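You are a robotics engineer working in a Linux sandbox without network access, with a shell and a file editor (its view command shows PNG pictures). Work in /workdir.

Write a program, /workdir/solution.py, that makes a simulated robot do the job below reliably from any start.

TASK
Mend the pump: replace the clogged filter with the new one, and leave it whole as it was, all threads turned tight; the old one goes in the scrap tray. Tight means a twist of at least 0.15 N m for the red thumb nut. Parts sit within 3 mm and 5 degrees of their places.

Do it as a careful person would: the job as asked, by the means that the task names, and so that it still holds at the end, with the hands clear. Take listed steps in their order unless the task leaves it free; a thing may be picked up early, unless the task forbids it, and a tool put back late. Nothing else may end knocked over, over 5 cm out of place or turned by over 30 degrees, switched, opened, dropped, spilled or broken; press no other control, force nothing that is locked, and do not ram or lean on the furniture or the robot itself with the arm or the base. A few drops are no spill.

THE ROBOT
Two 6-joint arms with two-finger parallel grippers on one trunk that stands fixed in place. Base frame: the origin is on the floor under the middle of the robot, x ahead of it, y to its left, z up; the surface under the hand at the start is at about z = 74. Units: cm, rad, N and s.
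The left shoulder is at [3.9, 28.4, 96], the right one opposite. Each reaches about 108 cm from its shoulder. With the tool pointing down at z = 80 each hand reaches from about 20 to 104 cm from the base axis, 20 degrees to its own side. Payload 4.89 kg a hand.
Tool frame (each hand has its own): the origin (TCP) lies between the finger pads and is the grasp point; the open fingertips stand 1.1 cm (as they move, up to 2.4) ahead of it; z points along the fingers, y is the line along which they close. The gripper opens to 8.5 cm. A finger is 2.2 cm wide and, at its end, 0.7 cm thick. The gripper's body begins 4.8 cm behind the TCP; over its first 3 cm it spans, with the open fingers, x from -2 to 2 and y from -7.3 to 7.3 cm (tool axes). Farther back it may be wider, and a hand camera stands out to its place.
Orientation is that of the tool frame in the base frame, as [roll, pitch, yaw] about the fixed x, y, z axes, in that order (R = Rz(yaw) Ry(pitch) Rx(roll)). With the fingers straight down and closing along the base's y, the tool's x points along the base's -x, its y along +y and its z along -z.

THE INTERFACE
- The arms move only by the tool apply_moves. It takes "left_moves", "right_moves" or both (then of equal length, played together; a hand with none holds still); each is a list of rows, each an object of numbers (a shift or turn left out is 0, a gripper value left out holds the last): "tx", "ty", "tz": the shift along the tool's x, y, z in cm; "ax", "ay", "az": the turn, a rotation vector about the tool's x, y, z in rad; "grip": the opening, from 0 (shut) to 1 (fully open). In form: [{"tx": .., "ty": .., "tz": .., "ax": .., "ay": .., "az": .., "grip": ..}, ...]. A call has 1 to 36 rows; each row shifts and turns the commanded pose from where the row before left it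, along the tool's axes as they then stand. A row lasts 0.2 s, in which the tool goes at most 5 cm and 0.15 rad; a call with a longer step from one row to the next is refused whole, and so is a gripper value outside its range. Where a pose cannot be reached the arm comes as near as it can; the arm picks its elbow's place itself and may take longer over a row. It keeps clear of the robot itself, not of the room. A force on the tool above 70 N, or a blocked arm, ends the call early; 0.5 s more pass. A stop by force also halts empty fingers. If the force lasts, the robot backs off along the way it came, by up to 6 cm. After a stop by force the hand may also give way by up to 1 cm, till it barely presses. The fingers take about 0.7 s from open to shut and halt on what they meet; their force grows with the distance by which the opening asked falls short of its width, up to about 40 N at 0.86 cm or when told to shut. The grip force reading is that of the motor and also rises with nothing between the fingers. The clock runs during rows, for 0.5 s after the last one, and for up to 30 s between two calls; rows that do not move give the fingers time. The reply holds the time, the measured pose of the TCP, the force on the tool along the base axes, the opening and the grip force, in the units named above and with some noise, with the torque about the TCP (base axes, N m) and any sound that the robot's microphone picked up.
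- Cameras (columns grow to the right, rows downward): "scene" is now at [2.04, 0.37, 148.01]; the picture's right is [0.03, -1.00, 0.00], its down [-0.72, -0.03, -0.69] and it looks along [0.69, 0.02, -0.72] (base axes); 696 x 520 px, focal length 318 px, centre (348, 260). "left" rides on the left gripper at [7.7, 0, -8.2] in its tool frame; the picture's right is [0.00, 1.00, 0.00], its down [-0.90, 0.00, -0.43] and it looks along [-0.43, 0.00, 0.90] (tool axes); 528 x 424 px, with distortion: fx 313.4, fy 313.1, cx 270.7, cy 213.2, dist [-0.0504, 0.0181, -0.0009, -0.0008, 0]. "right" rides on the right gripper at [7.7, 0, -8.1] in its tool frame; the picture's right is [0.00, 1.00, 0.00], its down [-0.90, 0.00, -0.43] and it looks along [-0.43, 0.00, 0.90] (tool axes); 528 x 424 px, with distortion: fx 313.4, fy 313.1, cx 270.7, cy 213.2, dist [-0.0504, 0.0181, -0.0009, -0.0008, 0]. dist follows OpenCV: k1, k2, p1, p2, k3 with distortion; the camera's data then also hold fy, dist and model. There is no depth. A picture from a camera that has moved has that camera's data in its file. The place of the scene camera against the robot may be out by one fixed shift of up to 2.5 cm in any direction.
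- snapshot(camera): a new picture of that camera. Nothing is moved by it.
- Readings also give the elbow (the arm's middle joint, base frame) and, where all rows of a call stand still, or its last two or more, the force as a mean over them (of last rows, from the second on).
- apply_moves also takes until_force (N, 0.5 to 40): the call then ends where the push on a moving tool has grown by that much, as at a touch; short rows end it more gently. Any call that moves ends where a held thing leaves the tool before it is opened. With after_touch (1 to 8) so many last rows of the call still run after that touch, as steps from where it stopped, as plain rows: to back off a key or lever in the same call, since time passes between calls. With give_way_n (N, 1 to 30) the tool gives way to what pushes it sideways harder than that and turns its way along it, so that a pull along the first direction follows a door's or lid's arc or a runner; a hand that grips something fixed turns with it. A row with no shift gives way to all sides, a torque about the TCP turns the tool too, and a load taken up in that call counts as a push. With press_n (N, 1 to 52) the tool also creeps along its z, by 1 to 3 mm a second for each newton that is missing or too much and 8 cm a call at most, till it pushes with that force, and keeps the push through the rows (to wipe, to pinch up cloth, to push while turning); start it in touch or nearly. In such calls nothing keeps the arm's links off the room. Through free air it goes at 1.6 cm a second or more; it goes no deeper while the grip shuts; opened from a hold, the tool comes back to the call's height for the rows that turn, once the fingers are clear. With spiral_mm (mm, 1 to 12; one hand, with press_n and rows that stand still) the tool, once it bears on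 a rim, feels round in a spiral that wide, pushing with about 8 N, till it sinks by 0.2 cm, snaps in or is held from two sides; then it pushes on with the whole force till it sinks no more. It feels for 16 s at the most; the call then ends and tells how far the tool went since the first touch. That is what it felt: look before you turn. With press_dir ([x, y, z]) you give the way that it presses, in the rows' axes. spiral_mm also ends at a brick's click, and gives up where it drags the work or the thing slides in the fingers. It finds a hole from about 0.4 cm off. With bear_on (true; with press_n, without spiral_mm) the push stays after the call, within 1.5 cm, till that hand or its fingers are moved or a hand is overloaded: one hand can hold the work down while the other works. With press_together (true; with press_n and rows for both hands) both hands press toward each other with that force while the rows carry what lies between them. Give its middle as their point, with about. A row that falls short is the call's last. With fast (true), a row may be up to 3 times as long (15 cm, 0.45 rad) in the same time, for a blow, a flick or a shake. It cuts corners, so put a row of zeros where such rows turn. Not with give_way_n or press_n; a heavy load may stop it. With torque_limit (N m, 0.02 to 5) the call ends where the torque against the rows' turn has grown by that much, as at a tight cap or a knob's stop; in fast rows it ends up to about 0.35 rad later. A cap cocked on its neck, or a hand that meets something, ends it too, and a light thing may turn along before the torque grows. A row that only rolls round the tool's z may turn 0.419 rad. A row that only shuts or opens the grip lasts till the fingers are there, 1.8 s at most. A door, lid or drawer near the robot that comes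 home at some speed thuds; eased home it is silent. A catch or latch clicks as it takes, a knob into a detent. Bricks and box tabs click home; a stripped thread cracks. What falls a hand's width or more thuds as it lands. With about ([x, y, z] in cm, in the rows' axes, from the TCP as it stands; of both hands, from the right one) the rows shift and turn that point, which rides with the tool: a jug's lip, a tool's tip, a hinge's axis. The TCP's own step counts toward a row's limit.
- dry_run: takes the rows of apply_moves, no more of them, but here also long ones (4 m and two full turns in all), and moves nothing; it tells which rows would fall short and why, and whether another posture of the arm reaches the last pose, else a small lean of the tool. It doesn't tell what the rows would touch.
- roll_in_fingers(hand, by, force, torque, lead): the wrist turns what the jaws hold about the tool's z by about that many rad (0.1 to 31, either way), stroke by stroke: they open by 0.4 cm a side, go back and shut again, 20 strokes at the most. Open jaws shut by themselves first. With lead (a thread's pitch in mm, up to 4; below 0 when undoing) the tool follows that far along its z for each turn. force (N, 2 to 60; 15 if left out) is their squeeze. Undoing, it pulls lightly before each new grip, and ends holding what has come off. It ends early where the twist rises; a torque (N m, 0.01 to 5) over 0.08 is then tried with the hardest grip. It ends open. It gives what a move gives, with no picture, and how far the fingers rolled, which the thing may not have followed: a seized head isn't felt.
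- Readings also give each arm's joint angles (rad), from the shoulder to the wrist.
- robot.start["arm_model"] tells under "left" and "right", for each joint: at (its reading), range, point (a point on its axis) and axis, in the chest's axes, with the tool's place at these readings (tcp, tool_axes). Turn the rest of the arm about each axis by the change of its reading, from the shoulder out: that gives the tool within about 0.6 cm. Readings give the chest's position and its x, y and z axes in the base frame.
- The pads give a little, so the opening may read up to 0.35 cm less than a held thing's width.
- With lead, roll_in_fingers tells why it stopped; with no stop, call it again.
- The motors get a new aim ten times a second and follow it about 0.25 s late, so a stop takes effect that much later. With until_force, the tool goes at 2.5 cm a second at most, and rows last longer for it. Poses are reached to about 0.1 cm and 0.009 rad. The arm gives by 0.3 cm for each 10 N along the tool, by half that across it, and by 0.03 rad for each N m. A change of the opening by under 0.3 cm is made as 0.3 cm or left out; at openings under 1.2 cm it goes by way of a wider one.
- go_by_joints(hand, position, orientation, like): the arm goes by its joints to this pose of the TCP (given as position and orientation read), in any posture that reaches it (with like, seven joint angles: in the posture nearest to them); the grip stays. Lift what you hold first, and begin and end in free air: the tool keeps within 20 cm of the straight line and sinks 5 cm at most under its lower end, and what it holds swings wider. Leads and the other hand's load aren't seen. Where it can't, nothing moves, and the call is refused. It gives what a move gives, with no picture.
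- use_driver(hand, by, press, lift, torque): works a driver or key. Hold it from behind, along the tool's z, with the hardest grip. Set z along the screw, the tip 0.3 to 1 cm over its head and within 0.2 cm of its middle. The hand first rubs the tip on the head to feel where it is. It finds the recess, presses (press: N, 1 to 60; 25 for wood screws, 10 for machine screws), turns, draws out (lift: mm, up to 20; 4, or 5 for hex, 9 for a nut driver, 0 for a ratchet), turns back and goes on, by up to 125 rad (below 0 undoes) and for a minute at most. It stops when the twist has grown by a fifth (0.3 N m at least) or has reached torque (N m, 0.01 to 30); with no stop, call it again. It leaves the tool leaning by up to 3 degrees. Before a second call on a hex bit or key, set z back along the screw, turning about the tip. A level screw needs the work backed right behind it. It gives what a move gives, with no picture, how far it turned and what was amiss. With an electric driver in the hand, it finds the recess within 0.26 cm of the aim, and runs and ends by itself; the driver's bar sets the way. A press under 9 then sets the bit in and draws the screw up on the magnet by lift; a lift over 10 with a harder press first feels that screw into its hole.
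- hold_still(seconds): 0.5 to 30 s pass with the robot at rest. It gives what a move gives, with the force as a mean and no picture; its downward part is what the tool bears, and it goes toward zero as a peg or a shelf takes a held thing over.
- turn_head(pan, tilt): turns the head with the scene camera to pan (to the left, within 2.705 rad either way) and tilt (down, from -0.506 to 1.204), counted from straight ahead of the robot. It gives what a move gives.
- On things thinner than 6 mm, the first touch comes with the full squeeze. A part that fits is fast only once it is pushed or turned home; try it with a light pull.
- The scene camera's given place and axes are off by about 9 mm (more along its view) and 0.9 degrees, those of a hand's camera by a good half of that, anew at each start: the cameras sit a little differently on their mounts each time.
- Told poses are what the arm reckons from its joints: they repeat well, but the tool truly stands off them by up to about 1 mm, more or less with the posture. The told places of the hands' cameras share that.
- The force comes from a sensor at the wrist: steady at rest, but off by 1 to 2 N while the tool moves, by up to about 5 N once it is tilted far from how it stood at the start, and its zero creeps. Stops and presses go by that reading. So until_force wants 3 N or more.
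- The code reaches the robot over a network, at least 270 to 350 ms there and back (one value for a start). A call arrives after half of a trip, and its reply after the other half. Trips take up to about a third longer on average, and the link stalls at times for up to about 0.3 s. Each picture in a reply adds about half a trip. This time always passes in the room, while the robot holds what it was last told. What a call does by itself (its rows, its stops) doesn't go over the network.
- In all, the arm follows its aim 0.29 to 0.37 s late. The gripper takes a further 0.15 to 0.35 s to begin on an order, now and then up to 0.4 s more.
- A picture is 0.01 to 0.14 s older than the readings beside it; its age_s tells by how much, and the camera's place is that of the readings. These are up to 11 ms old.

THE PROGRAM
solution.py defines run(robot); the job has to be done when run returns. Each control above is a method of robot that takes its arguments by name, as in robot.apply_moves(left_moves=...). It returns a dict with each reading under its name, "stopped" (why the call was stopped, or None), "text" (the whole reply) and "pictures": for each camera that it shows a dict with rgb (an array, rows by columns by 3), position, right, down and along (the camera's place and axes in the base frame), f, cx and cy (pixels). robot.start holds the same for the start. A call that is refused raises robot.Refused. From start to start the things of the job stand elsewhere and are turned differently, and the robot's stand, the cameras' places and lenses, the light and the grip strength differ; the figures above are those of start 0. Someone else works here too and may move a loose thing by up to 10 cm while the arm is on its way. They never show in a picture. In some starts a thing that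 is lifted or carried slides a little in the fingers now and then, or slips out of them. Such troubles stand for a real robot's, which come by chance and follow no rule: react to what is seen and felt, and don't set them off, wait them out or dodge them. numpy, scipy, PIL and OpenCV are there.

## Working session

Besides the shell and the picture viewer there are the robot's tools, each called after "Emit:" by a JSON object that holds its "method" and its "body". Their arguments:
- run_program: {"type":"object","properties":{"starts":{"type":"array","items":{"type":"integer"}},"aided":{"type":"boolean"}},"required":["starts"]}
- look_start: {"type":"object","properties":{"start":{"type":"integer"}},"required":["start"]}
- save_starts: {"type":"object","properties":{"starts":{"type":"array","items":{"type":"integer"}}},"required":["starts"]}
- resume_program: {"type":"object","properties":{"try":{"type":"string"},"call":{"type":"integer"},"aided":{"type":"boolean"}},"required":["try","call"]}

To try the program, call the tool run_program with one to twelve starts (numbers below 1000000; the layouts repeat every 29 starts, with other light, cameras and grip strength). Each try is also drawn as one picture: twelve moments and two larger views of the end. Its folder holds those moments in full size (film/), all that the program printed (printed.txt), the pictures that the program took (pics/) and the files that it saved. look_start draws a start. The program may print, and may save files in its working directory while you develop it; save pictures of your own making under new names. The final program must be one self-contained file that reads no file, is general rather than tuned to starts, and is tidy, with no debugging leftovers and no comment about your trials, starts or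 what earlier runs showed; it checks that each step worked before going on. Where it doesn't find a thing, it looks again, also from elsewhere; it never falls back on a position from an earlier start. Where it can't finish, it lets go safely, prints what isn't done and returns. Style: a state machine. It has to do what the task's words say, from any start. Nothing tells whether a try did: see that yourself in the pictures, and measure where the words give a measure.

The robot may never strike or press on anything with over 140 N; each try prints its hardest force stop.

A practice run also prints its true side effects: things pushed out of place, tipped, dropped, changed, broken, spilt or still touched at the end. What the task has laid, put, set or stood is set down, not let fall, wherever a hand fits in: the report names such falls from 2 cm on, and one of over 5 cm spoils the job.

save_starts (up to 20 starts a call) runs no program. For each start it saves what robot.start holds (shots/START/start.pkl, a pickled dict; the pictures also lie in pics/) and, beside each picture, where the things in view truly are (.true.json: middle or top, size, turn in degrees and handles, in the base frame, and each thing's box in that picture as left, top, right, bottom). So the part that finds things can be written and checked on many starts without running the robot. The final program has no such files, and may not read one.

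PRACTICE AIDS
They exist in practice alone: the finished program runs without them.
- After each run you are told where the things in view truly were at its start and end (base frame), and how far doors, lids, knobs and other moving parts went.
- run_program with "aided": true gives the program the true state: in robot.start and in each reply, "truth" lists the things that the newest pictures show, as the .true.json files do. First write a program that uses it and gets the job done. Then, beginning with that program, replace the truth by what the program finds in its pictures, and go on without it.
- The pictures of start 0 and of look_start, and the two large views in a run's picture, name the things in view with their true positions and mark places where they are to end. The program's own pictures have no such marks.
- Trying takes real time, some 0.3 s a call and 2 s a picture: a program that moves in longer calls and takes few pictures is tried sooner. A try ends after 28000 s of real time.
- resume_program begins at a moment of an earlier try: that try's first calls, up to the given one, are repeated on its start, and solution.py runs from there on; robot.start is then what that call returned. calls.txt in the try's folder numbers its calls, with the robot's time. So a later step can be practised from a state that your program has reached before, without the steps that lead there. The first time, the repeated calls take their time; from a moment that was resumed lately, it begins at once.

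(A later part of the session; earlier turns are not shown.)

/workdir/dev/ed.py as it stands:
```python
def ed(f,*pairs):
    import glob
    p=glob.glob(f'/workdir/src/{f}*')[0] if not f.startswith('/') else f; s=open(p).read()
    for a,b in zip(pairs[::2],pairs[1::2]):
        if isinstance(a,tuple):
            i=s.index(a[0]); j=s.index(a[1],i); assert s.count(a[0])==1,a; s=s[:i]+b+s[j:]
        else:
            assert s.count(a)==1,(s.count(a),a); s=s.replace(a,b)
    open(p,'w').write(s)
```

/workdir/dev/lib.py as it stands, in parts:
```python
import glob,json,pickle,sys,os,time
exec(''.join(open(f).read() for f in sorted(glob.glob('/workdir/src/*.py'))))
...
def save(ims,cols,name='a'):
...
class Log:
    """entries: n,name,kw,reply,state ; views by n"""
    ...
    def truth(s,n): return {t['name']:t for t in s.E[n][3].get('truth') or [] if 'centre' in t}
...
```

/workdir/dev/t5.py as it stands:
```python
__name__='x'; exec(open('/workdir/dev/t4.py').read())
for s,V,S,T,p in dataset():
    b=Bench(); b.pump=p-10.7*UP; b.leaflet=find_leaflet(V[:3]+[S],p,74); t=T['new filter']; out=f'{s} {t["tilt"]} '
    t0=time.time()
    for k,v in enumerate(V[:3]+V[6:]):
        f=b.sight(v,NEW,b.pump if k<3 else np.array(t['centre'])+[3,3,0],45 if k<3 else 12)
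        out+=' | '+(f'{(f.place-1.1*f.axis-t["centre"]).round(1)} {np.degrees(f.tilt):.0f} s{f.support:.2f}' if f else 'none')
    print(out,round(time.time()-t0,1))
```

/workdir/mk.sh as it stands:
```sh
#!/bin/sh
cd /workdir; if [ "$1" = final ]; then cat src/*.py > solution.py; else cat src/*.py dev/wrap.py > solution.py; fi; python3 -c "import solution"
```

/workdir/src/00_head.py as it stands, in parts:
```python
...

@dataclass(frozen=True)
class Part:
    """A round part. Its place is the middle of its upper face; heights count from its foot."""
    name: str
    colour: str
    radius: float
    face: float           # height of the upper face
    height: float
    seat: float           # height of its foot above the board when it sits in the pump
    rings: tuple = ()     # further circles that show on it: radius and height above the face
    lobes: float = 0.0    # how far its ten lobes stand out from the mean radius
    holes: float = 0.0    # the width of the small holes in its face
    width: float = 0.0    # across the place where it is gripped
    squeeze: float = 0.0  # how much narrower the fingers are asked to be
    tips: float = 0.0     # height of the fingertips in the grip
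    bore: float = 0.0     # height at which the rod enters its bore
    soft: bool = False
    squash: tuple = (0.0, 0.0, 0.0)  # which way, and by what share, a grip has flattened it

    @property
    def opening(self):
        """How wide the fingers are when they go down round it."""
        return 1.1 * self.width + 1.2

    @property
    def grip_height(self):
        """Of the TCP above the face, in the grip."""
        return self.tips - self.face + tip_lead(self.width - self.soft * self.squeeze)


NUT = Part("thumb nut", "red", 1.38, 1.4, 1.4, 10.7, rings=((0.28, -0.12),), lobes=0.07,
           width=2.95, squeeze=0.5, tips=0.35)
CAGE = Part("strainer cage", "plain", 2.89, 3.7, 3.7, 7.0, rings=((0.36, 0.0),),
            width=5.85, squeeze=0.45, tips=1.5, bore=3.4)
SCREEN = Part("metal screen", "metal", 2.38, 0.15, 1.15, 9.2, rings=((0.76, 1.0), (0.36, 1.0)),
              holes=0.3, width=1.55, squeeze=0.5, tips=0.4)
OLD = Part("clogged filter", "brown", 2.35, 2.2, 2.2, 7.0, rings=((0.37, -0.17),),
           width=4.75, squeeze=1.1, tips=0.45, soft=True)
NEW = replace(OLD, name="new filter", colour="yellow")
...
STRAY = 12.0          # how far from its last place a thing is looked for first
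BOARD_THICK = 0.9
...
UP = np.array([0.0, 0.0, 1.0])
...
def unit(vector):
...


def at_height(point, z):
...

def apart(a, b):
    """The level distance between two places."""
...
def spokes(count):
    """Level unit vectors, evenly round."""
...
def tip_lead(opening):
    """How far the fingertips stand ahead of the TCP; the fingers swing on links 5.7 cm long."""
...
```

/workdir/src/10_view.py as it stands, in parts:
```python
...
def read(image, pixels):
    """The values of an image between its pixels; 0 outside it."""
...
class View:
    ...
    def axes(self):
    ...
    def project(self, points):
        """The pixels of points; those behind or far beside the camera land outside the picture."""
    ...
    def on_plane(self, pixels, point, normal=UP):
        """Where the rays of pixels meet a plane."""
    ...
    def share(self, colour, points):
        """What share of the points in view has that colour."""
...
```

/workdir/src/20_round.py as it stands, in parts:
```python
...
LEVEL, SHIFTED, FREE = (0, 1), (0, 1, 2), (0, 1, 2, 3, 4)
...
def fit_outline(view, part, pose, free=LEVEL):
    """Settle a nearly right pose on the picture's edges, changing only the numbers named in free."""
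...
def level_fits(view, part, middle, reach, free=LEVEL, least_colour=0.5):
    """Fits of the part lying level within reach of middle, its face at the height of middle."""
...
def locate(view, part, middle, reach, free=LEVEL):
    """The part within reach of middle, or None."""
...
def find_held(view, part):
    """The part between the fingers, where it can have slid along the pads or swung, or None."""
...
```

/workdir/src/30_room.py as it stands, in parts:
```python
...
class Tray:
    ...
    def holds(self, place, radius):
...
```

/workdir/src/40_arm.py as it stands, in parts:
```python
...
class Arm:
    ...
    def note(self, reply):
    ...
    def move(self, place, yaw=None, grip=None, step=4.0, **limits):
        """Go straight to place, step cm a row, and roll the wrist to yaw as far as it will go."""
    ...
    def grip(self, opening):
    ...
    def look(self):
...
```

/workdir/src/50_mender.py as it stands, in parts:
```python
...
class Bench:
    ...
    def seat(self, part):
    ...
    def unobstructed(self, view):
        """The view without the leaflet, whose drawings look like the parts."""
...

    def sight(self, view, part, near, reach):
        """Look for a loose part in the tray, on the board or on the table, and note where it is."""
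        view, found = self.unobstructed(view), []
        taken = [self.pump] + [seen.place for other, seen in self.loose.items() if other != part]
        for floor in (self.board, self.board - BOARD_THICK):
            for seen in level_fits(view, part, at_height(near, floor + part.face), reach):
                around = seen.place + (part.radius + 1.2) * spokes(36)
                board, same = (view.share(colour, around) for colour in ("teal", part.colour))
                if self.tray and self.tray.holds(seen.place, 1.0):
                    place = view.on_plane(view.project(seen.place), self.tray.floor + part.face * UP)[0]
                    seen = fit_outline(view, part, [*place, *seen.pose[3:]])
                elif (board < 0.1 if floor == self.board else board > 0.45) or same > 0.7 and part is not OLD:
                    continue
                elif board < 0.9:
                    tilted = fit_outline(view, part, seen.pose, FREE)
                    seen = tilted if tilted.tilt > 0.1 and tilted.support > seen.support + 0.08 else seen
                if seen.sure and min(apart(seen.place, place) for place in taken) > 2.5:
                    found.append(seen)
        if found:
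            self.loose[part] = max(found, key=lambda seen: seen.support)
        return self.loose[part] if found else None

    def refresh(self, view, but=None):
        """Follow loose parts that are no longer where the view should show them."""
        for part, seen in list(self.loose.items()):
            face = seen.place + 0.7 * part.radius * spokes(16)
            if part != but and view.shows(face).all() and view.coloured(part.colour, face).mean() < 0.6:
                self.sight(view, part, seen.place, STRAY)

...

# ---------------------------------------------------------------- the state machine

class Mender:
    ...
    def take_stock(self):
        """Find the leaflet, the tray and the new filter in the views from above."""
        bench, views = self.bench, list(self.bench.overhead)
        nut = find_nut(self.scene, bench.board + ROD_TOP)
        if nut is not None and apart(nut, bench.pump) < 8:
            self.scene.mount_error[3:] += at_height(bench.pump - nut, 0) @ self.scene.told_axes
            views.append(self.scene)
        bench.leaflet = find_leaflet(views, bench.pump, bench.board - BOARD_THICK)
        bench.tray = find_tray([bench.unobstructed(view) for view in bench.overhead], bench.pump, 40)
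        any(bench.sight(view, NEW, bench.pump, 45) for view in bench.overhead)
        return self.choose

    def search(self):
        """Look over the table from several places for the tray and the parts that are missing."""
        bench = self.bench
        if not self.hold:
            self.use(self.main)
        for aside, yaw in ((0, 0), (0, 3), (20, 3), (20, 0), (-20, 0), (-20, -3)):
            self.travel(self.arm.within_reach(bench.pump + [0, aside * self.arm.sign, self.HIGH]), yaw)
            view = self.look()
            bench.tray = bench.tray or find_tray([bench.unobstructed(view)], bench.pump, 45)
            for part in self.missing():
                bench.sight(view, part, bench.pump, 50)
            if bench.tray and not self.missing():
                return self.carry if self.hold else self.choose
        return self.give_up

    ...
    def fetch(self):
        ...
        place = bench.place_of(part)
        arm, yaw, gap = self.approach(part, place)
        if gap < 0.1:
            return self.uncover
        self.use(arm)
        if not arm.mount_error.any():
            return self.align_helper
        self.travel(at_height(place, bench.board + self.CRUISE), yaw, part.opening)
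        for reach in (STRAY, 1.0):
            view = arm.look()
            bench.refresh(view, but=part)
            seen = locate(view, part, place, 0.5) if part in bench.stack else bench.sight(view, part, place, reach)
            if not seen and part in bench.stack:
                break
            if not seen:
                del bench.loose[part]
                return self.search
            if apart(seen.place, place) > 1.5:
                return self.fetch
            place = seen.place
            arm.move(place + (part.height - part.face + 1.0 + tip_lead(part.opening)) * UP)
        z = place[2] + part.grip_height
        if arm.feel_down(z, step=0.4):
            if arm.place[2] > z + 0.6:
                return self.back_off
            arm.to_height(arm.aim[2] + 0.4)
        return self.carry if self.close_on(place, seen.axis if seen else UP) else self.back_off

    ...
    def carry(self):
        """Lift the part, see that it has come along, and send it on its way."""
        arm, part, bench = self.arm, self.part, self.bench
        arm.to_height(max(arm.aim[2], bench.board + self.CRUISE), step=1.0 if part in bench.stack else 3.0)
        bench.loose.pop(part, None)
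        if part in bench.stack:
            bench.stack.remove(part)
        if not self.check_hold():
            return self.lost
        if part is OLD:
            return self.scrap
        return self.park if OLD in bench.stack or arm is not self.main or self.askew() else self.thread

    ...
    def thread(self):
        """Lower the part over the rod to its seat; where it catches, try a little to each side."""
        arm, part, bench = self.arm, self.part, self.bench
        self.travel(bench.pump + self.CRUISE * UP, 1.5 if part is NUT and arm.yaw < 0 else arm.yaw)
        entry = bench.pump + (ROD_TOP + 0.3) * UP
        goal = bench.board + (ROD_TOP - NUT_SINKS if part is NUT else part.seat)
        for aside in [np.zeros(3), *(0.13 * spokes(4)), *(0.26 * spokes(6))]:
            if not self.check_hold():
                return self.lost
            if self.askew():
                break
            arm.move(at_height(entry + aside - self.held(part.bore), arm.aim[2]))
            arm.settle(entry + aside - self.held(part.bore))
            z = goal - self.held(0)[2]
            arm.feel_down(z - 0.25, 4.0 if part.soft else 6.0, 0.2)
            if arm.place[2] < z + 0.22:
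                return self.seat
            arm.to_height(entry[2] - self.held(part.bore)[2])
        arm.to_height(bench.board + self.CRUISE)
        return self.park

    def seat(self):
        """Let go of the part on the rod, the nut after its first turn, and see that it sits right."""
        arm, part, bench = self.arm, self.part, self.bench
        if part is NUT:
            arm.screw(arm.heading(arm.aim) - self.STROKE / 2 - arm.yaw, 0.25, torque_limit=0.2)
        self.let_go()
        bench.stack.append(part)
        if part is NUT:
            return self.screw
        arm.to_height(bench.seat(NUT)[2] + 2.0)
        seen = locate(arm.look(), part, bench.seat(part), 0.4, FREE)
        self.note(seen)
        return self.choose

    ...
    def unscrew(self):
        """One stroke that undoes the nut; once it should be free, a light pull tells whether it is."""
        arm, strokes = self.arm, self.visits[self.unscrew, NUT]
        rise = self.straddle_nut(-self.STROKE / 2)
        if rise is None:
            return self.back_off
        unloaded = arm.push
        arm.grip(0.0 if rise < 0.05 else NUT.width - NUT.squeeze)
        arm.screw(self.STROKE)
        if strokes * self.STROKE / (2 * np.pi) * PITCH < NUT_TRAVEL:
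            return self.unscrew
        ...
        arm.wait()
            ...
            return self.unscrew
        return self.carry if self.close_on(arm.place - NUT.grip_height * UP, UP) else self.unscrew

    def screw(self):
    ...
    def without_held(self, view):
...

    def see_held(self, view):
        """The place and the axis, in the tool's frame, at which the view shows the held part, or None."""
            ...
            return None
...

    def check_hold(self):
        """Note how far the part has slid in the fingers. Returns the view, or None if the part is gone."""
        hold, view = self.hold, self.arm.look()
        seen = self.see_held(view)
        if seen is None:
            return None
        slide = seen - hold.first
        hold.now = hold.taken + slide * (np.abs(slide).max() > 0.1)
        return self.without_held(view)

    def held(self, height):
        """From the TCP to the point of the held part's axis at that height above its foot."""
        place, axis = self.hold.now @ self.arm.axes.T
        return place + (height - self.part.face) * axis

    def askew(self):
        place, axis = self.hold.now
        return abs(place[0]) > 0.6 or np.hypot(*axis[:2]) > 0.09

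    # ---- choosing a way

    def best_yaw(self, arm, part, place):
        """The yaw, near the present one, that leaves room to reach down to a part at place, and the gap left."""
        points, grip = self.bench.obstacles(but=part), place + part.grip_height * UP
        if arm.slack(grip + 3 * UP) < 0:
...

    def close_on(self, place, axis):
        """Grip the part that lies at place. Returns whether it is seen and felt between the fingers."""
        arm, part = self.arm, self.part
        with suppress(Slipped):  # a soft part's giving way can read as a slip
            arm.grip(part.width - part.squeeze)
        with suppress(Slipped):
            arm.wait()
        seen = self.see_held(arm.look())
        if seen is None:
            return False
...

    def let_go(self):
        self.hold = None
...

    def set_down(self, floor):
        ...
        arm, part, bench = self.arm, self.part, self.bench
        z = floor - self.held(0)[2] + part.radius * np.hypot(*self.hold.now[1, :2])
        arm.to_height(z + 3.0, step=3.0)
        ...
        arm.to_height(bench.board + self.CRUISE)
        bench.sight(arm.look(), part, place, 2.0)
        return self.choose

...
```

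View /workdir/v/a.png

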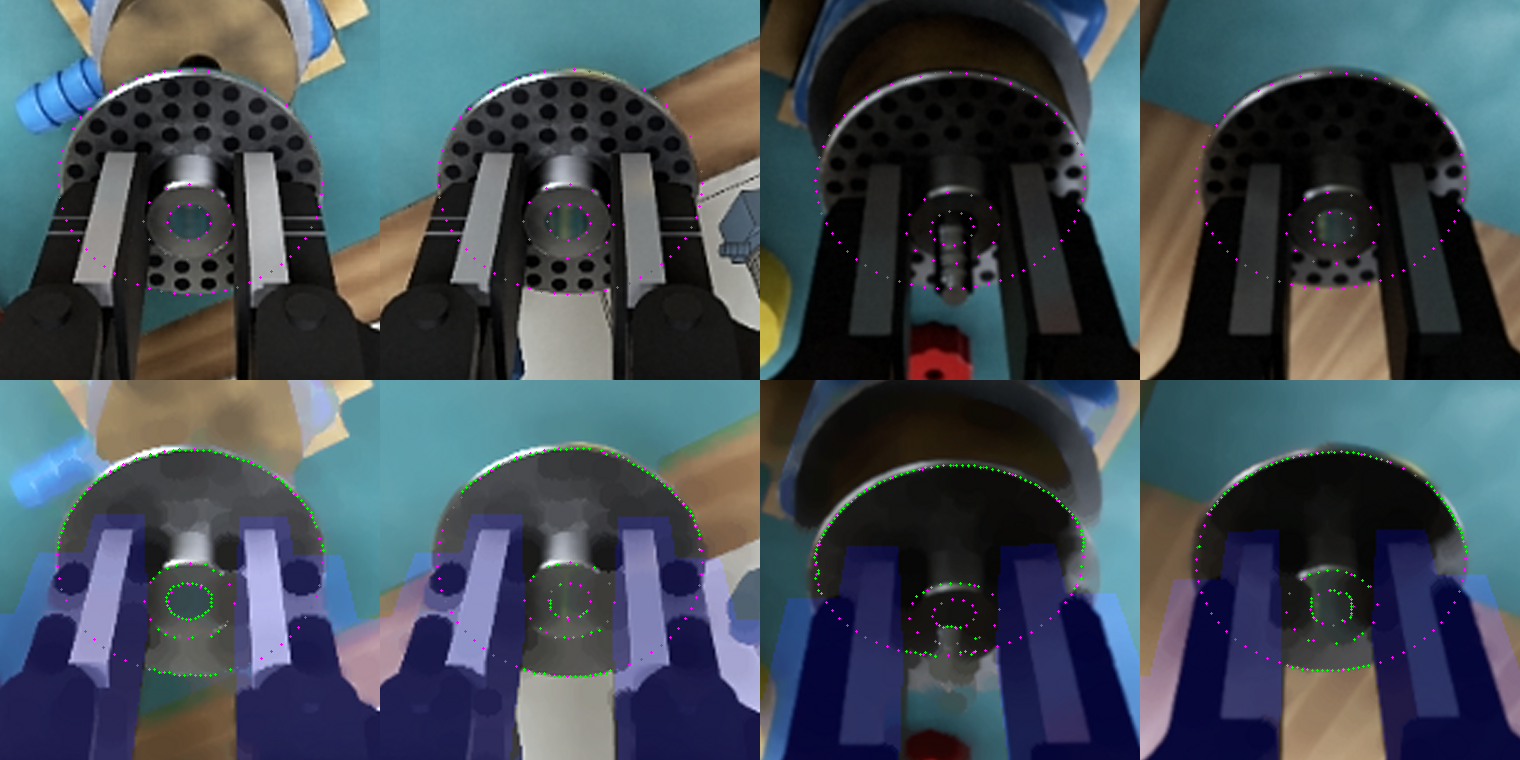

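```bash
cd /workdir; python3 - <<'E'
exec(open('/workdir/dev/ed.py').read())
ed('50',("@dataclass\nclass Hold","# ---------------------------------------------------------------- the state machine"),'',
("    def see_held(self","    # ---- choosing a way"),'''    def check_hold(self):
        """Note whether the part has slid in the fingers. Returns the view, or None if the part is gone."""
        arm, part, view = self.arm, self.part, self.arm.look()
        if part.soft:
            part = replace(part, squash=tuple(arm.axes[:, 1] * (1 - arm.opening / part.width)))
        seen = self.pinched() and find_held(view, part)
        if not seen:
            return None
        shift, sight_line = seen.place - arm.place - self.held(part.face), unit(seen.place - view.place)
        self.note((seen, shift @ arm.axes, np.linalg.norm(np.cross(shift, sight_line)), shift @ sight_line))
        if np.linalg.norm(np.cross(shift, sight_line)) > 0.16 or abs(shift @ sight_line) > 0.8 or seen.tilt > 0.1:
            self.hold = Hold.of(arm, seen.place, seen.axis)
        return self.without_held(view)

    def pinched(self):
        """Whether the fingers have stopped on the part; a soft one does not tell."""
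        part = self.part
        return part.soft or -0.7 * part.squeeze < self.arm.opening - part.width < 0.4

    def held(self, height):
        """From the TCP to the point of the held part's axis at that height above its foot."""
        return self.arm.axes @ (self.hold.place + (height - self.part.face) * self.hold.axis)

''',
("    def close_on(self","    def let_go"),'''    def close_on(self, place, axis):
        """Grip the part that lies at place. Returns whether the fingers met it."""
        arm, part = self.arm, self.part
        with suppress(Slipped):  # a soft part's giving way can read as a slip
            arm.grip(part.width - part.squeeze)
        self.hold = Hold.of(arm, place, axis) if self.pinched() else None
        return bool(self.hold)

''',
"# ---------------------------------------------------------------- the state machine",'''@dataclass
class Hold:
    """How a part sits in the fingers: its place and its axis in the tool's frame."""
    place: np.ndarray
    axis: np.ndarray

    @classmethod
    def of(cls, arm, place, axis):
        centred = np.array([1, 0, 1])  # along y the fingers centre and right it
        return cls((place - arm.place) @ arm.axes * centred, unit(axis @ arm.axes * centred))

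    @property
    def askew(self):
        return abs(self.place[0]) > 0.6 or abs(self.axis[0]) > 0.1


# ---------------------------------------------------------------- the state machine''',
"or self.askew() else","or self.hold.askew else","if self.askew():","if self.hold.askew:",
"np.hypot(*self.hold.now[1, :2])","abs(self.hold.axis[0])",
"        return self.carry if self.close_on(arm.place - NUT.grip_height * UP, UP) else self.unscrew\n",
"        self.hold = Hold.of(arm, arm.place - NUT.grip_height * UP, UP)\n        return self.carry\n",
"or same > 0.7 and part is not OLD","or same > 0.3 + board and part is not OLD",
"        any(bench.sight(view, NEW, bench.pump, 45) for view in bench.overhead)\n","        bench.sight(bench.overhead, NEW, bench.pump, 45)\n",
"bench.sight(view, part, bench.pump, 50)","bench.sight([view], part, bench.pump, 50)",
"self.sight(view, part, seen.place, STRAY)","self.sight([view], part, seen.place, STRAY)",
"bench.sight(arm.look(), part, place, 2.0)","bench.sight([arm.look()], part, place, 2.0)",
("    def sight(self","    def refresh("),'''    def candidates(self, view, part, near, reach):
        """Fits of a part that lies in the tray, on the board, aslant on the board's edge or on the table."""
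        for floor in (self.board, self.board - BOARD_THICK):
            for seen in level_fits(view, part, at_height(near, floor + part.face), reach):
                around = seen.place + (part.radius + 1.2) * spokes(36)
                board, same = (view.share(colour, around) for colour in ("teal", part.colour))
                if self.tray and self.tray.holds(seen.place, 1.0):
                    place = view.on_plane(view.project(seen.place), self.tray.floor + part.face * UP)[0]
                    seen = fit_outline(view, part, [*place, *seen.pose[3:]])
                elif (board < 0.1 if floor == self.board else board > 0.45) or same > 0.3 + board and part is not OLD:
                    continue
                elif board < 0.9 and seen.in_view > 0.8:
                    aslant = fit_outline(view, part, seen.pose, FREE)
                    seen = aslant if aslant.tilt > 0.1 and aslant.support > seen.support + 0.08 else seen
                yield seen

    def sight(self, views, part, near, reach):
        """Look for a loose part within reach of near, and note where it is."""
        taken = [self.pump] + [seen.place for other, seen in self.loose.items() if other != part]
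        found = [seen for view in views for seen in self.candidates(self.unobstructed(view), part, near, reach)
                 if seen.sure and (reach <= STRAY or seen.support > 0.7)
                 and min(apart(seen.place, place) for place in taken) > 2.5]
        if not found:
            return None
        self.loose[part] = max(found, key=lambda seen: seen.support)
        return self.loose[part]

''',
("        for reach in (STRAY, 1.0):","        z = place[2] + part.grip_height"),'''        axis = UP
        for reach in () if part in bench.stack else (STRAY, 1.0):
            view = arm.look()
            bench.refresh(view, but=part)
            seen = bench.sight([view], part, place, reach)
            if not seen:
                del bench.loose[part]
                return self.search
            if apart(seen.place, place) > 1.5:
                return self.fetch
            place, axis = seen.place, seen.axis
            arm.move(place + part.hover_height * UP)
        if part in bench.stack:
            arm.move(place + part.hover_height * UP)
            self.note(locate(arm.look(), part, place, 0.5))
''',"self.close_on(place, seen.axis if seen else UP)","self.close_on(place, axis)",
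'''        seen = locate(arm.look(), part, bench.seat(part), 0.4, FREE)
        self.note(seen)
''','''        seen = locate(arm.look(), part, bench.seat(part), 0.4)
        self.note(seen)
        if seen and part is not SCREEN:
            bench.pump[:2] = seen.place[:2]
''')
ed('00','''    @property
    def grip_height''','''    @property
    def hover_height(self):
        """Of the TCP above the face, with the open fingertips a centimetre over the part."""
        return self.height - self.face + 1.0 + tip_lead(self.opening)

    @property
    def grip_height''')
E
sed -i 's/b.sight(v,/b.sight([v],/' dev/t5.py; python3 dev/t5.py | grep -E "^(1|15|17|27|50|21) "; ./mk.sh
```

```text
1 0  | [0.3 0.2 0. ] 0 s0.96 | [0.3 0.1 0. ] 0 s0.99 | none | [0.1 0.  0. ] 0 s0.97 1.5
15 0  | none | [-0.1 -0.1  0. ] 0 s1.00 | [-0.  -0.2  0. ] 0 s0.99 | [-0. -0.  0.] 0 s1.00 1.2
17 15  | [0.2 0.2 0.3] 14 s0.94 | [0.1 0.2 0.3] 0 s0.97 | none | [ 0.1 -0.1  0.2] 15 s1.00 2.2
27 12  | [0.3 0.6 0.6] 11 s0.99 | [ 0.2 -0.4 -0.5] 0 s0.72 | none | [0.1 0.2 0.5] 11 s0.99 1.7
50 5  | [-0.  -0.  -0.2] 0 s0.75 | [ 0.   0.  -0.2] 0 s1.00 | [-0.1  0.1 -0.2] 0 s0.70 | [ 0.  -0.1 -0.2] 0 s0.83 1.1
21 5  | [ 0.  -0.  -0.2] 0 s0.82 | [-0.1  0.1 -0.2] 0 s0.75 | none 1.0
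```

Emit:
{"method": "run_program", "body": {"starts": [1,9,2,17,20,57,3,4], "aided": true}}

```text
start 1: the program ran to its end; ended at 384 s after 190 calls; force stops 0; side effects: none; picture: runs/013_start1/film.png
truly, at the start (base frame, cm): intake plate middle [70.5, -7.0, 81.5], turned 90.0 degrees; new filter middle [68.2, -26.8, 76.0], turned -150.0 degrees; strainer cage middle [70.5, -7.0, 83.7], turned 90.0 degrees; red thumb nut middle [70.5, -7.0, 86.3], turned 90.0 degrees; clogged filter middle [70.5, -7.0, 83.0], turned 90.0 degrees; scrap tray top [64.5, 13.5, 75.3], turned 90.0 degrees; scrap tray middle [64.5, 13.5, 76.0], turned 90.0 degrees; pump leaflet middle [42.7, -8.8, 87.3], turned 89.0 degrees; pump head middle [70.5, -5.6, 80.8], turned 90.0 degrees; pump board middle [70.5, -7.0, 75.8], turned 90.0 degrees
truly, at the end (base frame, cm): intake plate middle [70.5, -6.9, 81.5], turned 91.0 degrees; new filter middle [70.5, -7.0, 83.0], turned -151.0 degrees; metal screen middle [52.9, -37.5, 74.6], turned 88.0 degrees; strainer cage middle [79.5, -15.1, 76.7], turned 91.0 degrees; red thumb nut middle [80.5, 3.0, 75.6], turned -166.0 degrees; clogged filter middle [64.2, 13.8, 76.4], turned 73.0 degrees; scrap tray top [64.5, 13.5, 75.3], turned 90.0 degrees; yellow t-shirt middle [70.0, 48.1, 74.2], its own corners (two of the hem, then the upper outer ends) [[53.3, 25.0, 74.2], [86.6, 25.0, 74.2], [95.2, 59.6, 74.3], [44.8, 59.6, 74.3]], the middle of its top edge [70.0, 68.4, 74.2], 100% lying open; pump leaflet middle [42.7, -8.8, 87.3], turned 89.0 degrees
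Not done: the metal screen is not on the pump; the strainer cage is not on the pump; the thumb nut is not on the pump; the nut is not known to be seated and tight

start 9: the program ran to its end; ended at 370 s after 197 calls; force stops 0; side effects: none; picture: runs/013_start9/film.png
truly, at the start (base frame, cm): intake plate middle [79.5, 2.0, 81.5], turned -90.0 degrees; new filter middle [82.0, 16.1, 76.0], turned 122.0 degrees; strainer cage middle [79.5, 2.0, 83.7], turned -90.0 degrees; red thumb nut middle [79.5, 2.0, 86.3], turned -90.0 degrees; clogged filter middle [79.5, 2.0, 83.0], turned -90.0 degrees; scrap tray top [85.5, -18.5, 75.3], turned -90.0 degrees; pump head middle [79.5, 0.5, 80.8], turned -90.0 degrees; scrap tray middle [85.5, -18.5, 76.0], turned -90.0 degrees
truly, at the end (base frame, cm): intake plate middle [79.5, 2.0, 81.5], turned -89.0 degrees; new filter middle [80.5, 9.9, 76.0], turned 126.0 degrees; metal screen middle [78.5, 22.9, 75.5], turned -89.0 degrees; strainer cage middle [73.3, -12.0, 76.7], turned -89.0 degrees; red thumb nut middle [74.5, 16.0, 75.6], turned 16.0 degrees; clogged filter middle [85.5, -18.6, 76.4], turned -46.0 degrees; scrap tray top [85.5, -18.5, 75.3], turned -90.0 degrees
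Not done: the new filter is not on the pump; the metal screen is not on the pump; the strainer cage is not on the pump; the thumb nut is not on the pump; the nut is not known to be seated and tight

start 2: the program ran to its end; ended at 385 s after 220 calls; force stops 0; side effects: none; picture: runs/013_start2/film.png
truly, at the start (base frame, cm): intake plate middle [70.5, -2.0, 81.5], turned 90.0 degrees; new filter middle [58.9, -13.1, 76.0], turned -57.0 degrees; strainer cage middle [70.5, -2.0, 83.7], turned 90.0 degrees; red thumb nut middle [70.5, -2.0, 86.3], turned 90.0 degrees; clogged filter middle [70.5, -2.0, 83.0], turned 90.0 degrees; scrap tray top [64.5, 18.5, 75.3], turned 90.0 degrees; pump leaflet middle [42.5, 3.9, 87.3], turned 93.0 degrees; scrap tray middle [64.5, 18.5, 76.0], turned 90.0 degrees; pump head middle [70.5, -0.6, 80.8], turned 90.0 degrees; pump board middle [70.5, -2.0, 75.8], turned 90.0 degrees
truly, at the end (base frame, cm): intake plate middle [70.5, -2.0, 81.5], turned 90.0 degrees; new filter middle [64.9, -17.2, 76.0], turned -65.0 degrees; metal screen middle [74.6, 14.0, 75.5], turned 87.0 degrees; strainer cage middle [73.5, -17.1, 76.7], turned 90.0 degrees; red thumb nut middle [80.5, -13.1, 75.6], turned -165.0 degrees; clogged filter middle [64.2, 18.8, 76.4], turned 66.0 degrees; scrap tray top [64.5, 18.5, 75.3], turned 90.0 degrees; yellow t-shirt middle [70.0, 53.1, 74.2], its own corners (two of the hem, then the upper outer ends) [[53.3, 30.0, 74.2], [86.6, 30.0, 74.2], [95.2, 64.6, 74.3], [44.8, 64.6, 74.3]], the middle of its top edge [70.0, 73.4, 74.2], 100% lying open; scrap tray middle [64.5, 18.5, 76.0], turned 90.0 degrees
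Not done: the new filter is not on the pump; the metal screen is not on the pump; the strainer cage is not on the pump; the thumb nut is not on the pump; the nut is not known to be seated and tight

start 17: the program ran to its end; ended at 257 s after 126 calls; force stops 0; side effects: none; picture: runs/013_start17/film.png
truly, at the start (base frame, cm): intake plate middle [75.5, -7.0, 81.5], turned 90.0 degrees; new filter middle [66.3, -36.3, 75.7], turned -105.0 degrees; metal screen middle [75.5, -7.0, 84.7], turned 90.0 degrees; strainer cage middle [75.5, -7.0, 83.7], turned 90.0 degrees; red thumb nut middle [75.5, -7.0, 86.3], turned 90.0 degrees; clogged filter middle [75.5, -7.0, 83.0], turned 90.0 degrees; scrap tray top [69.5, 13.5, 75.3], turned 90.0 degrees; scrap tray middle [69.5, 13.5, 76.0], turned 90.0 degrees; pump leaflet middle [46.5, -9.8, 87.3], turned 102.0 degrees; pump head middle [75.5, -5.6, 80.8], turned 90.0 degrees; pump board middle [75.5, -7.0, 75.8], turned 90.0 degrees
truly, at the end (base frame, cm): intake plate middle [75.5, -7.0, 81.5], turned 89.0 degrees; new filter middle [66.3, -36.4, 75.7], turned -105.0 degrees; metal screen middle [66.6, -20.0, 75.5], turned 89.0 degrees; strainer cage middle [77.5, -22.0, 76.7], turned 90.0 degrees; red thumb nut middle [85.5, -17.1, 75.6], turned -167.0 degrees; clogged filter middle [75.5, -7.0, 83.0], turned 90.0 degrees; scrap tray top [69.5, 13.5, 75.3], turned 90.0 degrees; pump leaflet middle [46.5, -9.8, 87.3], turned 102.0 degrees; yellow t-shirt middle [75.0, 48.1, 74.2], its own corners (two of the hem, then the upper outer ends) [[58.3, 25.0, 74.2], [91.6, 25.0, 74.2], [100.2, 59.6, 74.3], [49.8, 59.6, 74.3]], the middle of its top edge [75.0, 68.4, 74.2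], 100% lying open
Not done: the new filter is not on the pump; the metal screen is not on the pump; the strainer cage is not on the pump; the thumb nut is not on the pump; the clogged filter is not in the scrap tray; the nut is not known to be seated and tight

start 20: the program ran to its end; ended at 478 s after 263 calls; force stops 0; side effects: none; picture: runs/013_start20/film.png
truly, at the start (base frame, cm): intake plate middle [75.5, 3.0, 81.5], turned 90.0 degrees; new filter middle [75.9, -4.8, 76.0], turned 157.0 degrees; metal screen middle [75.5, 3.0, 84.7], turned 90.0 degrees; strainer cage middle [75.5, 3.0, 83.7], turned 90.0 degrees; red thumb nut middle [75.5, 3.0, 86.3], turned 90.0 degrees; clogged filter middle [75.5, 3.0, 83.0], turned 90.0 degrees; scrap tray top [69.5, 23.5, 75.3], turned 90.0 degrees; pump leaflet middle [48.0, 8.7, 87.3], turned 92.0 degrees; scrap tray middle [69.5, 23.5, 76.0], turned 90.0 degrees; pump head middle [75.5, 4.4, 80.8], turned 90.0 degrees; pump board middle [75.5, 3.0, 75.8], turned 90.0 degrees
truly, at the end (base frame, cm): intake plate middle [75.5, 3.0, 81.5], turned 88.0 degrees; new filter middle [75.5, 3.1, 83.0], turned 156.0 degrees; strainer cage middle [75.5, 3.1, 83.7], turned 85.0 degrees; red thumb nut middle [75.5, 3.0, 86.3], turned 158.0 degrees; clogged filter middle [69.3, 23.7, 76.4], turned 25.0 degrees; scrap tray top [69.5, 23.5, 75.3], turned 90.0 degrees; pump leaflet middle [48.0, 8.7, 87.3], turned 92.0 degrees; scrap tray middle [69.5, 23.5, 76.0], turned 90.0 degrees
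The pump is mended; the nut was tightened with 0.36 N m.

start 57: the program ran to its end; ended at 494 s after 263 calls; force stops 0; side effects: none; picture: runs/013_start57/film.png
truly, at the start (base frame, cm): intake plate middle [74.5, 7.0, 81.5], turned -90.0 degrees; new filter middle [84.5, 10.2, 76.0], turned 128.0 degrees; strainer cage middle [74.5, 7.0, 83.7], turned -90.0 degrees; red thumb nut middle [74.5, 7.0, 86.3], turned -90.0 degrees; clogged filter middle [74.5, 7.0, 83.0], turned -90.0 degrees; scrap tray top [80.5, -13.5, 75.3], turned -90.0 degrees; pump head middle [74.5, 5.5, 80.8], turned -90.0 degrees; pump board middle [74.5, 7.0, 75.8], turned -90.0 degrees; scrap tray middle [80.5, -13.5, 76.0], turned -90.0 degrees; pump leaflet middle [100.7, 7.7, 87.3], turned -86.0 degrees
truly, at the end (base frame, cm): intake plate middle [74.5, 7.0, 81.5], turned -91.0 degrees; new filter middle [74.5, 7.0, 83.0], turned 127.0 degrees; strainer cage middle [74.4, 6.9, 83.7], turned -91.0 degrees; red thumb nut middle [74.5, 7.0, 86.3], turned 4.0 degrees; clogged filter middle [80.9, -13.4, 76.4], turned -139.0 degrees; scrap tray top [80.5, -13.5, 75.3], turned -90.0 degrees; yellow t-shirt middle [75.0, -48.2, 74.2], its own corners (two of the hem, then the upper outer ends) [[91.6, -25.0, 74.2], [58.3, -25.0, 74.2], [49.7, -59.6, 74.3], [100.2, -59.6, 74.3]], the middle of its top edge [75.0, -68.4, 74.2], 100% lying open
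The pump is mended; the nut was tightened with 0.35 N m.

start 3: the program ran to its end; ended at 493 s after 261 calls; force stops 0; side effects: none; picture: runs/013_start3/film.png
truly, at the start (base frame, cm): intake plate middle [70.5, -2.0, 81.5], turned 90.0 degrees; new filter middle [68.4, -22.1, 76.0], turned -12.0 degrees; strainer cage middle [70.5, -2.0, 83.7], turned 90.0 degrees; red thumb nut middle [70.5, -2.0, 86.3], turned 90.0 degrees; clogged filter middle [70.5, -2.0, 83.0], turned 90.0 degrees; scrap tray top [64.5, 18.5, 75.3], turned 90.0 degrees; pump leaflet middle [41.3, 1.6, 87.3], turned 100.0 degrees; scrap tray middle [64.5, 18.5, 76.0], turned 90.0 degrees; pump head middle [70.5, -0.6, 80.8], turned 90.0 degrees; pump board middle [70.5, -2.0, 75.8], turned 90.0 degrees
truly, at the end (base frame, cm): intake plate middle [70.5, -2.0, 81.5], turned 89.0 degrees; new filter middle [70.5, -2.0, 83.0], turned -16.0 degrees; strainer cage middle [70.6, -2.0, 83.7], turned 89.0 degrees; red thumb nut middle [70.5, -2.0, 86.3], turned -170.0 degrees; clogged filter middle [64.3, 18.7, 76.4], turned 67.0 degrees; scrap tray top [64.5, 18.5, 75.3], turned 90.0 degrees; yellow t-shirt middle [70.0, 53.1, 74.2], its own corners (two of the hem, then the upper outer ends) [[53.3, 30.0, 74.2], [86.6, 30.0, 74.2], [95.2, 64.6, 74.3], [44.8, 64.6, 74.3]], the middle of its top edge [70.0, 73.4, 74.2], 100% lying open; scrap tray middle [64.5, 18.5, 76.0], turned 90.0 degrees
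The pump is mended; the nut was tightened with 0.31 N m.

start 4: the program ran to its end; ended at 473 s after 239 calls; force stops 0; side effects: none; picture: runs/013_start4/film.png
truly, at the start (base frame, cm): intake plate middle [75.5, -2.0, 81.5], turned 90.0 degrees; new filter middle [70.7, -16.9, 76.0], turned 1.0 degrees; strainer cage middle [75.5, -2.0, 83.7], turned 90.0 degrees; red thumb nut middle [75.5, -2.0, 86.3], turned 90.0 degrees; clogged filter middle [75.5, -2.0, 83.0], turned 90.0 degrees; scrap tray top [69.5, 18.5, 75.3], turned 90.0 degrees; scrap tray middle [69.5, 18.5, 76.0], turned 90.0 degrees; pump leaflet middle [45.2, 1.3, 87.3], turned 90.0 degrees; pump head middle [75.5, -0.6, 80.8], turned 90.0 degrees; pump board middle [75.5, -2.0, 75.8], turned 90.0 degrees; yellow t-shirt middle [75.0, 53.1, 74.2], its own corners (two of the hem, then the upper outer ends) [[58.3, 30.0, 74.2], [91.6, 30.0, 74.2], [100.2, 64.6, 74.3], [49.8, 64.6, 74.3]], the middle of its top edge [75.0, 73.4, 74.2], 100% lying open; folded green t-shirt middle [44.1, -12.5, 59.6], turned -179.0 degrees
truly, at the end (base frame, cm): intake plate middle [75.5, -2.1, 81.5], turned 89.0 degrees; new filter middle [75.5, -2.0, 83.0], turned -3.0 degrees; strainer cage middle [75.5, -2.1, 83.7], turned 88.0 degrees; red thumb nut middle [75.5, -2.0, 86.3], turned 179.0 degrees; clogged filter middle [69.5, 18.7, 76.4], turned 70.0 degrees; scrap tray top [69.5, 18.5, 75.3], turned 90.0 degrees; yellow t-shirt middle [75.0, 53.1, 74.2], its own corners (two of the hem, then the upper outer ends) [[58.3, 30.0, 74.2], [91.6, 30.0, 74.2], [100.2, 64.6, 74.3], [49.8, 64.6, 74.3]], the middle of its top edge [75.0, 73.4, 74.2], 100% lying open
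The pump is mended; the nut was tightened with 0.33 N m.
```

```bash
cd /workdir; for s in 1 9 2 17; do echo "--- $s"; tail -n 27 runs/013_start$s/trace.txt | cut -c1-135 | uniq -f 2 | tail -n 19; done
```

```text
--- 1
#173 347s == fetch:metal screen
#173 347s    approach (metal screen,[ 54.93 -35.15  77.55]) -> (right,2.20,3.95)
#175 351s    sight ((view),metal screen,[ 54.93 -35.15  77.55],12.00) -> <[ 52.8  -37.64  75.13   0.18  -0.29] s0.65 v1.00 c1.00>
#175 351s == fetch:metal screen
#175 351s    approach (metal screen,[ 52.8  -37.64  75.13]) -> (right,2.20,2.52)
#177 354s    sight ((view),metal screen,[ 52.8  -37.64  75.13],12.00) -> None
#177 354s == search:metal screen
#179 359s    sight ((view),metal screen,[70.59 -7.01 74.91],50) -> None
#181 363s    sight ((view),metal screen,[70.59 -7.01 74.91],50) -> <[ 55.01 -35.09  77.67  -0.04   0.13] s0.79 v1.00 c0.91>
#181 363s == choose:metal screen
#181 363s == fetch:metal screen
#181 363s    approach (metal screen,[ 55.01 -35.09  77.67]) -> (right,2.20,4.05)
#183 367s    sight ((view),metal screen,[ 55.01 -35.09  77.67],12.00) -> None
#183 367s == search:metal screen
#185 372s    sight ((view),metal screen,[70.59 -7.01 74.91],50) -> None
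#187 376s    sight ((view),metal screen,[70.59 -7.01 74.91],50) -> <[ 55.03 -35.02  77.74  -0.04   0.12] s0.76 v1.00 c0.90>
#187 376s == choose:metal screen
#187 376s == give_up:metal screen
#190 384s end real 814 cpu 35
--- 9
#177 335s    sight ((view),new filter,[80.44  9.86 77.04],1.00) -> None
#177 335s == search:new filter
#180 340s    sight ((view),new filter,[79.45  1.91 74.84],50) -> <[80.42  9.84 77.04  0.    0.  ] s0.97 v1.00 c1.00>
#180 340s == choose:new filter
#180 340s == fetch:new filter
#180 340s    approach (new filter,[80.42  9.84 77.04]) -> (left,-1.64,0.75)
#182 344s    sight ((view),new filter,[80.42  9.84 77.04],12.00) -> <[80.48  9.87 77.04  0.    0.  ] s0.97 v1.00 c1.00>
#184 346s    sight ((view),new filter,[80.48  9.87 77.04],1.00) -> None
#184 346s == search:new filter
#187 351s    sight ((view),new filter,[79.45  1.91 74.84],50) -> <[80.43  9.82 77.04  0.    0.  ] s0.97 v1.00 c1.00>
#187 351s == choose:new filter
#187 351s == fetch:new filter
#187 351s    approach (new filter,[80.43  9.82 77.04]) -> (left,-1.64,0.75)
#189 355s    sight ((view),new filter,[80.43  9.82 77.04],12.00) -> <[80.45  9.85 77.04  0.    0.  ] s0.97 v1.00 c1.00>
#191 358s    sight ((view),new filter,[80.45  9.85 77.04],1.00) -> None
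#191 358s == search:new filter
#194 363s    sight ((view),new filter,[79.45  1.91 74.84],50) -> <[80.44  9.85 77.04  0.    0.  ] s0.98 v1.00 c1.00>
#194 363s == give_up:new filter
#197 370s end real 745 cpu 26
--- 2
#198 350s    sight ((view),new filter,[ 65.03 -17.05  77.01],12.00) -> <[ 64.91 -17.1   77.01   0.     0.  ] s0.63 v1.00 c1.00>
#200 353s    sight ((view),new filter,[ 64.91 -17.1   77.01],1.00) -> <[ 64.95 -17.1   77.01   0.     0.  ] s0.56 v1.00 c1.00>
#202 357s    feel_down (77.54) -> False [ 64.97 -17.14  77.52]
#203 360s == carry:new filter
#204 361s    carry raised Slipped()
#204 361s == carry:new filter
#206 362s == lost:new filter
#208 366s == choose:new filter
#208 366s == search:new filter
#210 368s    sight ((view),new filter,[70.51 -1.97 74.81],50) -> <[ 64.92 -17.12  77.01   0.     0.  ] s0.83 v1.00 c1.00>
#210 368s == choose:new filter
#210 368s == fetch:new filter
#210 368s    approach (new filter,[ 64.92 -17.12  77.01]) -> (right,0.19,3.15)
#212 371s    sight ((view),new filter,[ 64.92 -17.12  77.01],12.00) -> <[ 64.83 -17.11  77.01   0.     0.  ] s0.62 v1.00 c1.00>
#214 373s    sight ((view),new filter,[ 64.83 -17.11  77.01],1.00) -> None
#214 373s == search:new filter
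#217 378s    sight ((view),new filter,[70.51 -1.97 74.81],50) -> <[ 65.02 -17.12  77.01   0.     0.  ] s0.86 v1.00 c1.00>
#217 378s == give_up:new filter
#220 384s end real 798 cpu 31
--- 17
#105 213s    feel_down (84.51) -> False [75.64 -7.07 84.47]
#106 216s == carry:clogged filter
#107 218s    carry raised Slipped()
#107 218s == carry:clogged filter
#109 220s    note  -> (<[74.95 -6.58 91.89 -0.36  0.17] s0.64 v0.87 c0.96>,[-0.82 -0.12 -0.56],0.97,0.23)
#109 220s == scrap:clogged filter
#111 224s    note  -> (<[69.42 14.18 91.5  -0.29  0.25] s0.65 v0.87 c1.00>,[ 0.11 -0.09  0.44],0.40,0.23)
#114 233s    feel_down (77.23) -> True [69.91 13.64 77.51]
#117 236s    sight ((view),clogged filter,[69.36 14.12 77.15],2.00) -> None
#117 236s == choose:clogged filter
#117 236s == search:clogged filter
#119 240s    sight ((view),clogged filter,[75.59 -7.11 74.78],50) -> None
#123 248s    sight ((view),clogged filter,[75.59 -7.11 74.78],50) -> <[74.79 -4.33 79.07 -0.07  0.1 ] s0.73 v1.00 c0.97>
#123 248s == choose:clogged filter
#123 248s == fetch:clogged filter
#123 248s    approach (clogged filter,[74.79 -4.33 79.07]) -> (right,2.66,-1.37)
#123 248s == uncover:clogged filter
#123 248s == give_up:clogged filter
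#126 257s end real 596 cpu 18
```

```bash
cd /workdir; cat > dev/events.py <<'E'
exec(open('/workdir/dev/lib.py').read())
# things that moved while not near the hand; slips; in-hand slides
P={p.name:p for p in (CAGE,SCREEN,OLD,NEW)}; P['red thumb nut']=NUT
for d in sum([sorted(glob.glob(f'/workdir/runs/{a}')) for a in sys.argv[1:]],[]):
    L=Log(d); last={}; out=[]; inhand=None
    for n,name,kw,r,st in L.E:
        part=st.split(':')[-1]
        if 'left_position' in r: pose=r
        if r.get('stopped') and 'asked' not in r['stopped']:
            h='left' if 'left_moves' in kw else 'right'; out.append(f"#{n} {st} STOP {r['stopped'][8:62]} z{r[h+'_position'][2]} op{r[h+'_opening']}")
        for l in r['text'].split('\n'):
            if re.search('sound|heard|thud|crack|click',l): out.append(f'#{n} {st} {l[:80]}')
        for k,t in L.truth(n).items():
            if k in last and apart(t['centre'],last[k][1])>0.8 and not (part and part in k and not st.startswith(('fetch','search'))) : out.append(f"#{last[k][0]}-{n} {st} MOVED {k} {last[k][1]}->{t['centre']}")
            last[k]=(n,t['centre'])
            if name=='snapshot' and part and part in k and kw['camera']!='scene':
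                h=kw['camera']; R=Rotation.from_euler('xyz',pose[h+'_orientation']).as_matrix(); loc=(np.array(t['centre'])-pose[h+'_position'])@R
                if pose[h+'_opening']<P[k].width+0.3 and np.linalg.norm(loc)<4:
                    loc[2]+=P[k].height/2-P[k].face-P[k].grip_height
                    if (np.abs(loc).max()>0.25 or t['tilt']>2) and (inhand is None or np.abs(inhand-loc).max()>0.15): out.append(f'#{n} {st} inhand {loc.round(2)} tilt {t["tilt"]}'); inhand=loc
    print('---',os.path.basename(d)); print('\n'.join(out[:14]))
E
sed -i 's/^import glob,json/import re,glob,json/' dev/lib.py; python3 dev/events.py '013*'
python3 - <<'E'
exec(open('/workdir/dev/lib.py').read())
ims=[]
for d,n in (('013_start1',177),('013_start9',184),('013_start2',214),('013_start2',206),('013_start17',109),('013_start17',111)):
    L=Log(d); n=max(e[0] for e in L.snaps if e[0]<=n); ims.append(L.view(n).rgb)
save(ims,3)
E
```

```text
--- 013_start1
#62 carry:thumb nut inhand [-0.03 -0.09  0.32] tilt 0
#93 park:metal screen STOP in row 5 (right hand): the held thing left the tool; t z91.88 op0.97
#93 park:metal screen heard: thud
#124 fetch:new filter STOP in row 1 (right hand): the held thing left the tool; t z77.56 op4.61
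--- 013_start17
#106 fetch:clogged filter STOP in row 1 (right hand): the held thing left the tool; t z84.45 op4.31
#107 carry:clogged filter STOP in row 8 (right hand): the held thing left the tool; t z91.77 op3.4
--- 013_start2
#66 park:thumb nut inhand [0.   0.09 0.37] tilt 0
#108 carry:clogged filter STOP in row 1 (right hand): the held thing left the tool; t z85.21 op4.16
#109 carry:clogged filter STOP in row 7 (right hand): the held thing left the tool; t z91.79 op3.84
#158 carry:new filter inhand [ 0.49 -0.01 -0.52] tilt 0
#203 fetch:new filter STOP in row 1 (right hand): the held thing left the tool; t z77.54 op4.2
#204 carry:new filter STOP in row 4 (right hand): the held thing left the tool; t z88.28 op3.72
--- 013_start20
#61 carry:thumb nut inhand [-0.08  0.03  0.31] tilt 0
--- 013_start3
#63 carry:thumb nut inhand [ 0.03 -0.    0.33] tilt 0
#180-181 fetch:thumb nut MOVED red thumb nut [60.5, -11.0, 75.6]->[61.3, -16.6, 75.6]
--- 013_start4
#105 fetch:clogged filter STOP in row 1 (right hand): the held thing left the tool; t z84.54 op4.32
--- 013_start57
#109 carry:clogged filter inhand [-0.    0.31  0.08] tilt 0
#121-122 fetch:new filter MOVED new filter [84.5, 10.2, 76.0]->[84.0, 12.2, 76.0]
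#122-123 fetch:new filter MOVED new filter [84.0, 12.2, 76.0]->[83.1, 15.6, 76.0]
--- 013_start9
#60 carry:thumb nut inhand [-0.   -0.05  0.28] tilt 0
#129 lost:new filter heard: thud
#156 lost:new filter heard: thud
```

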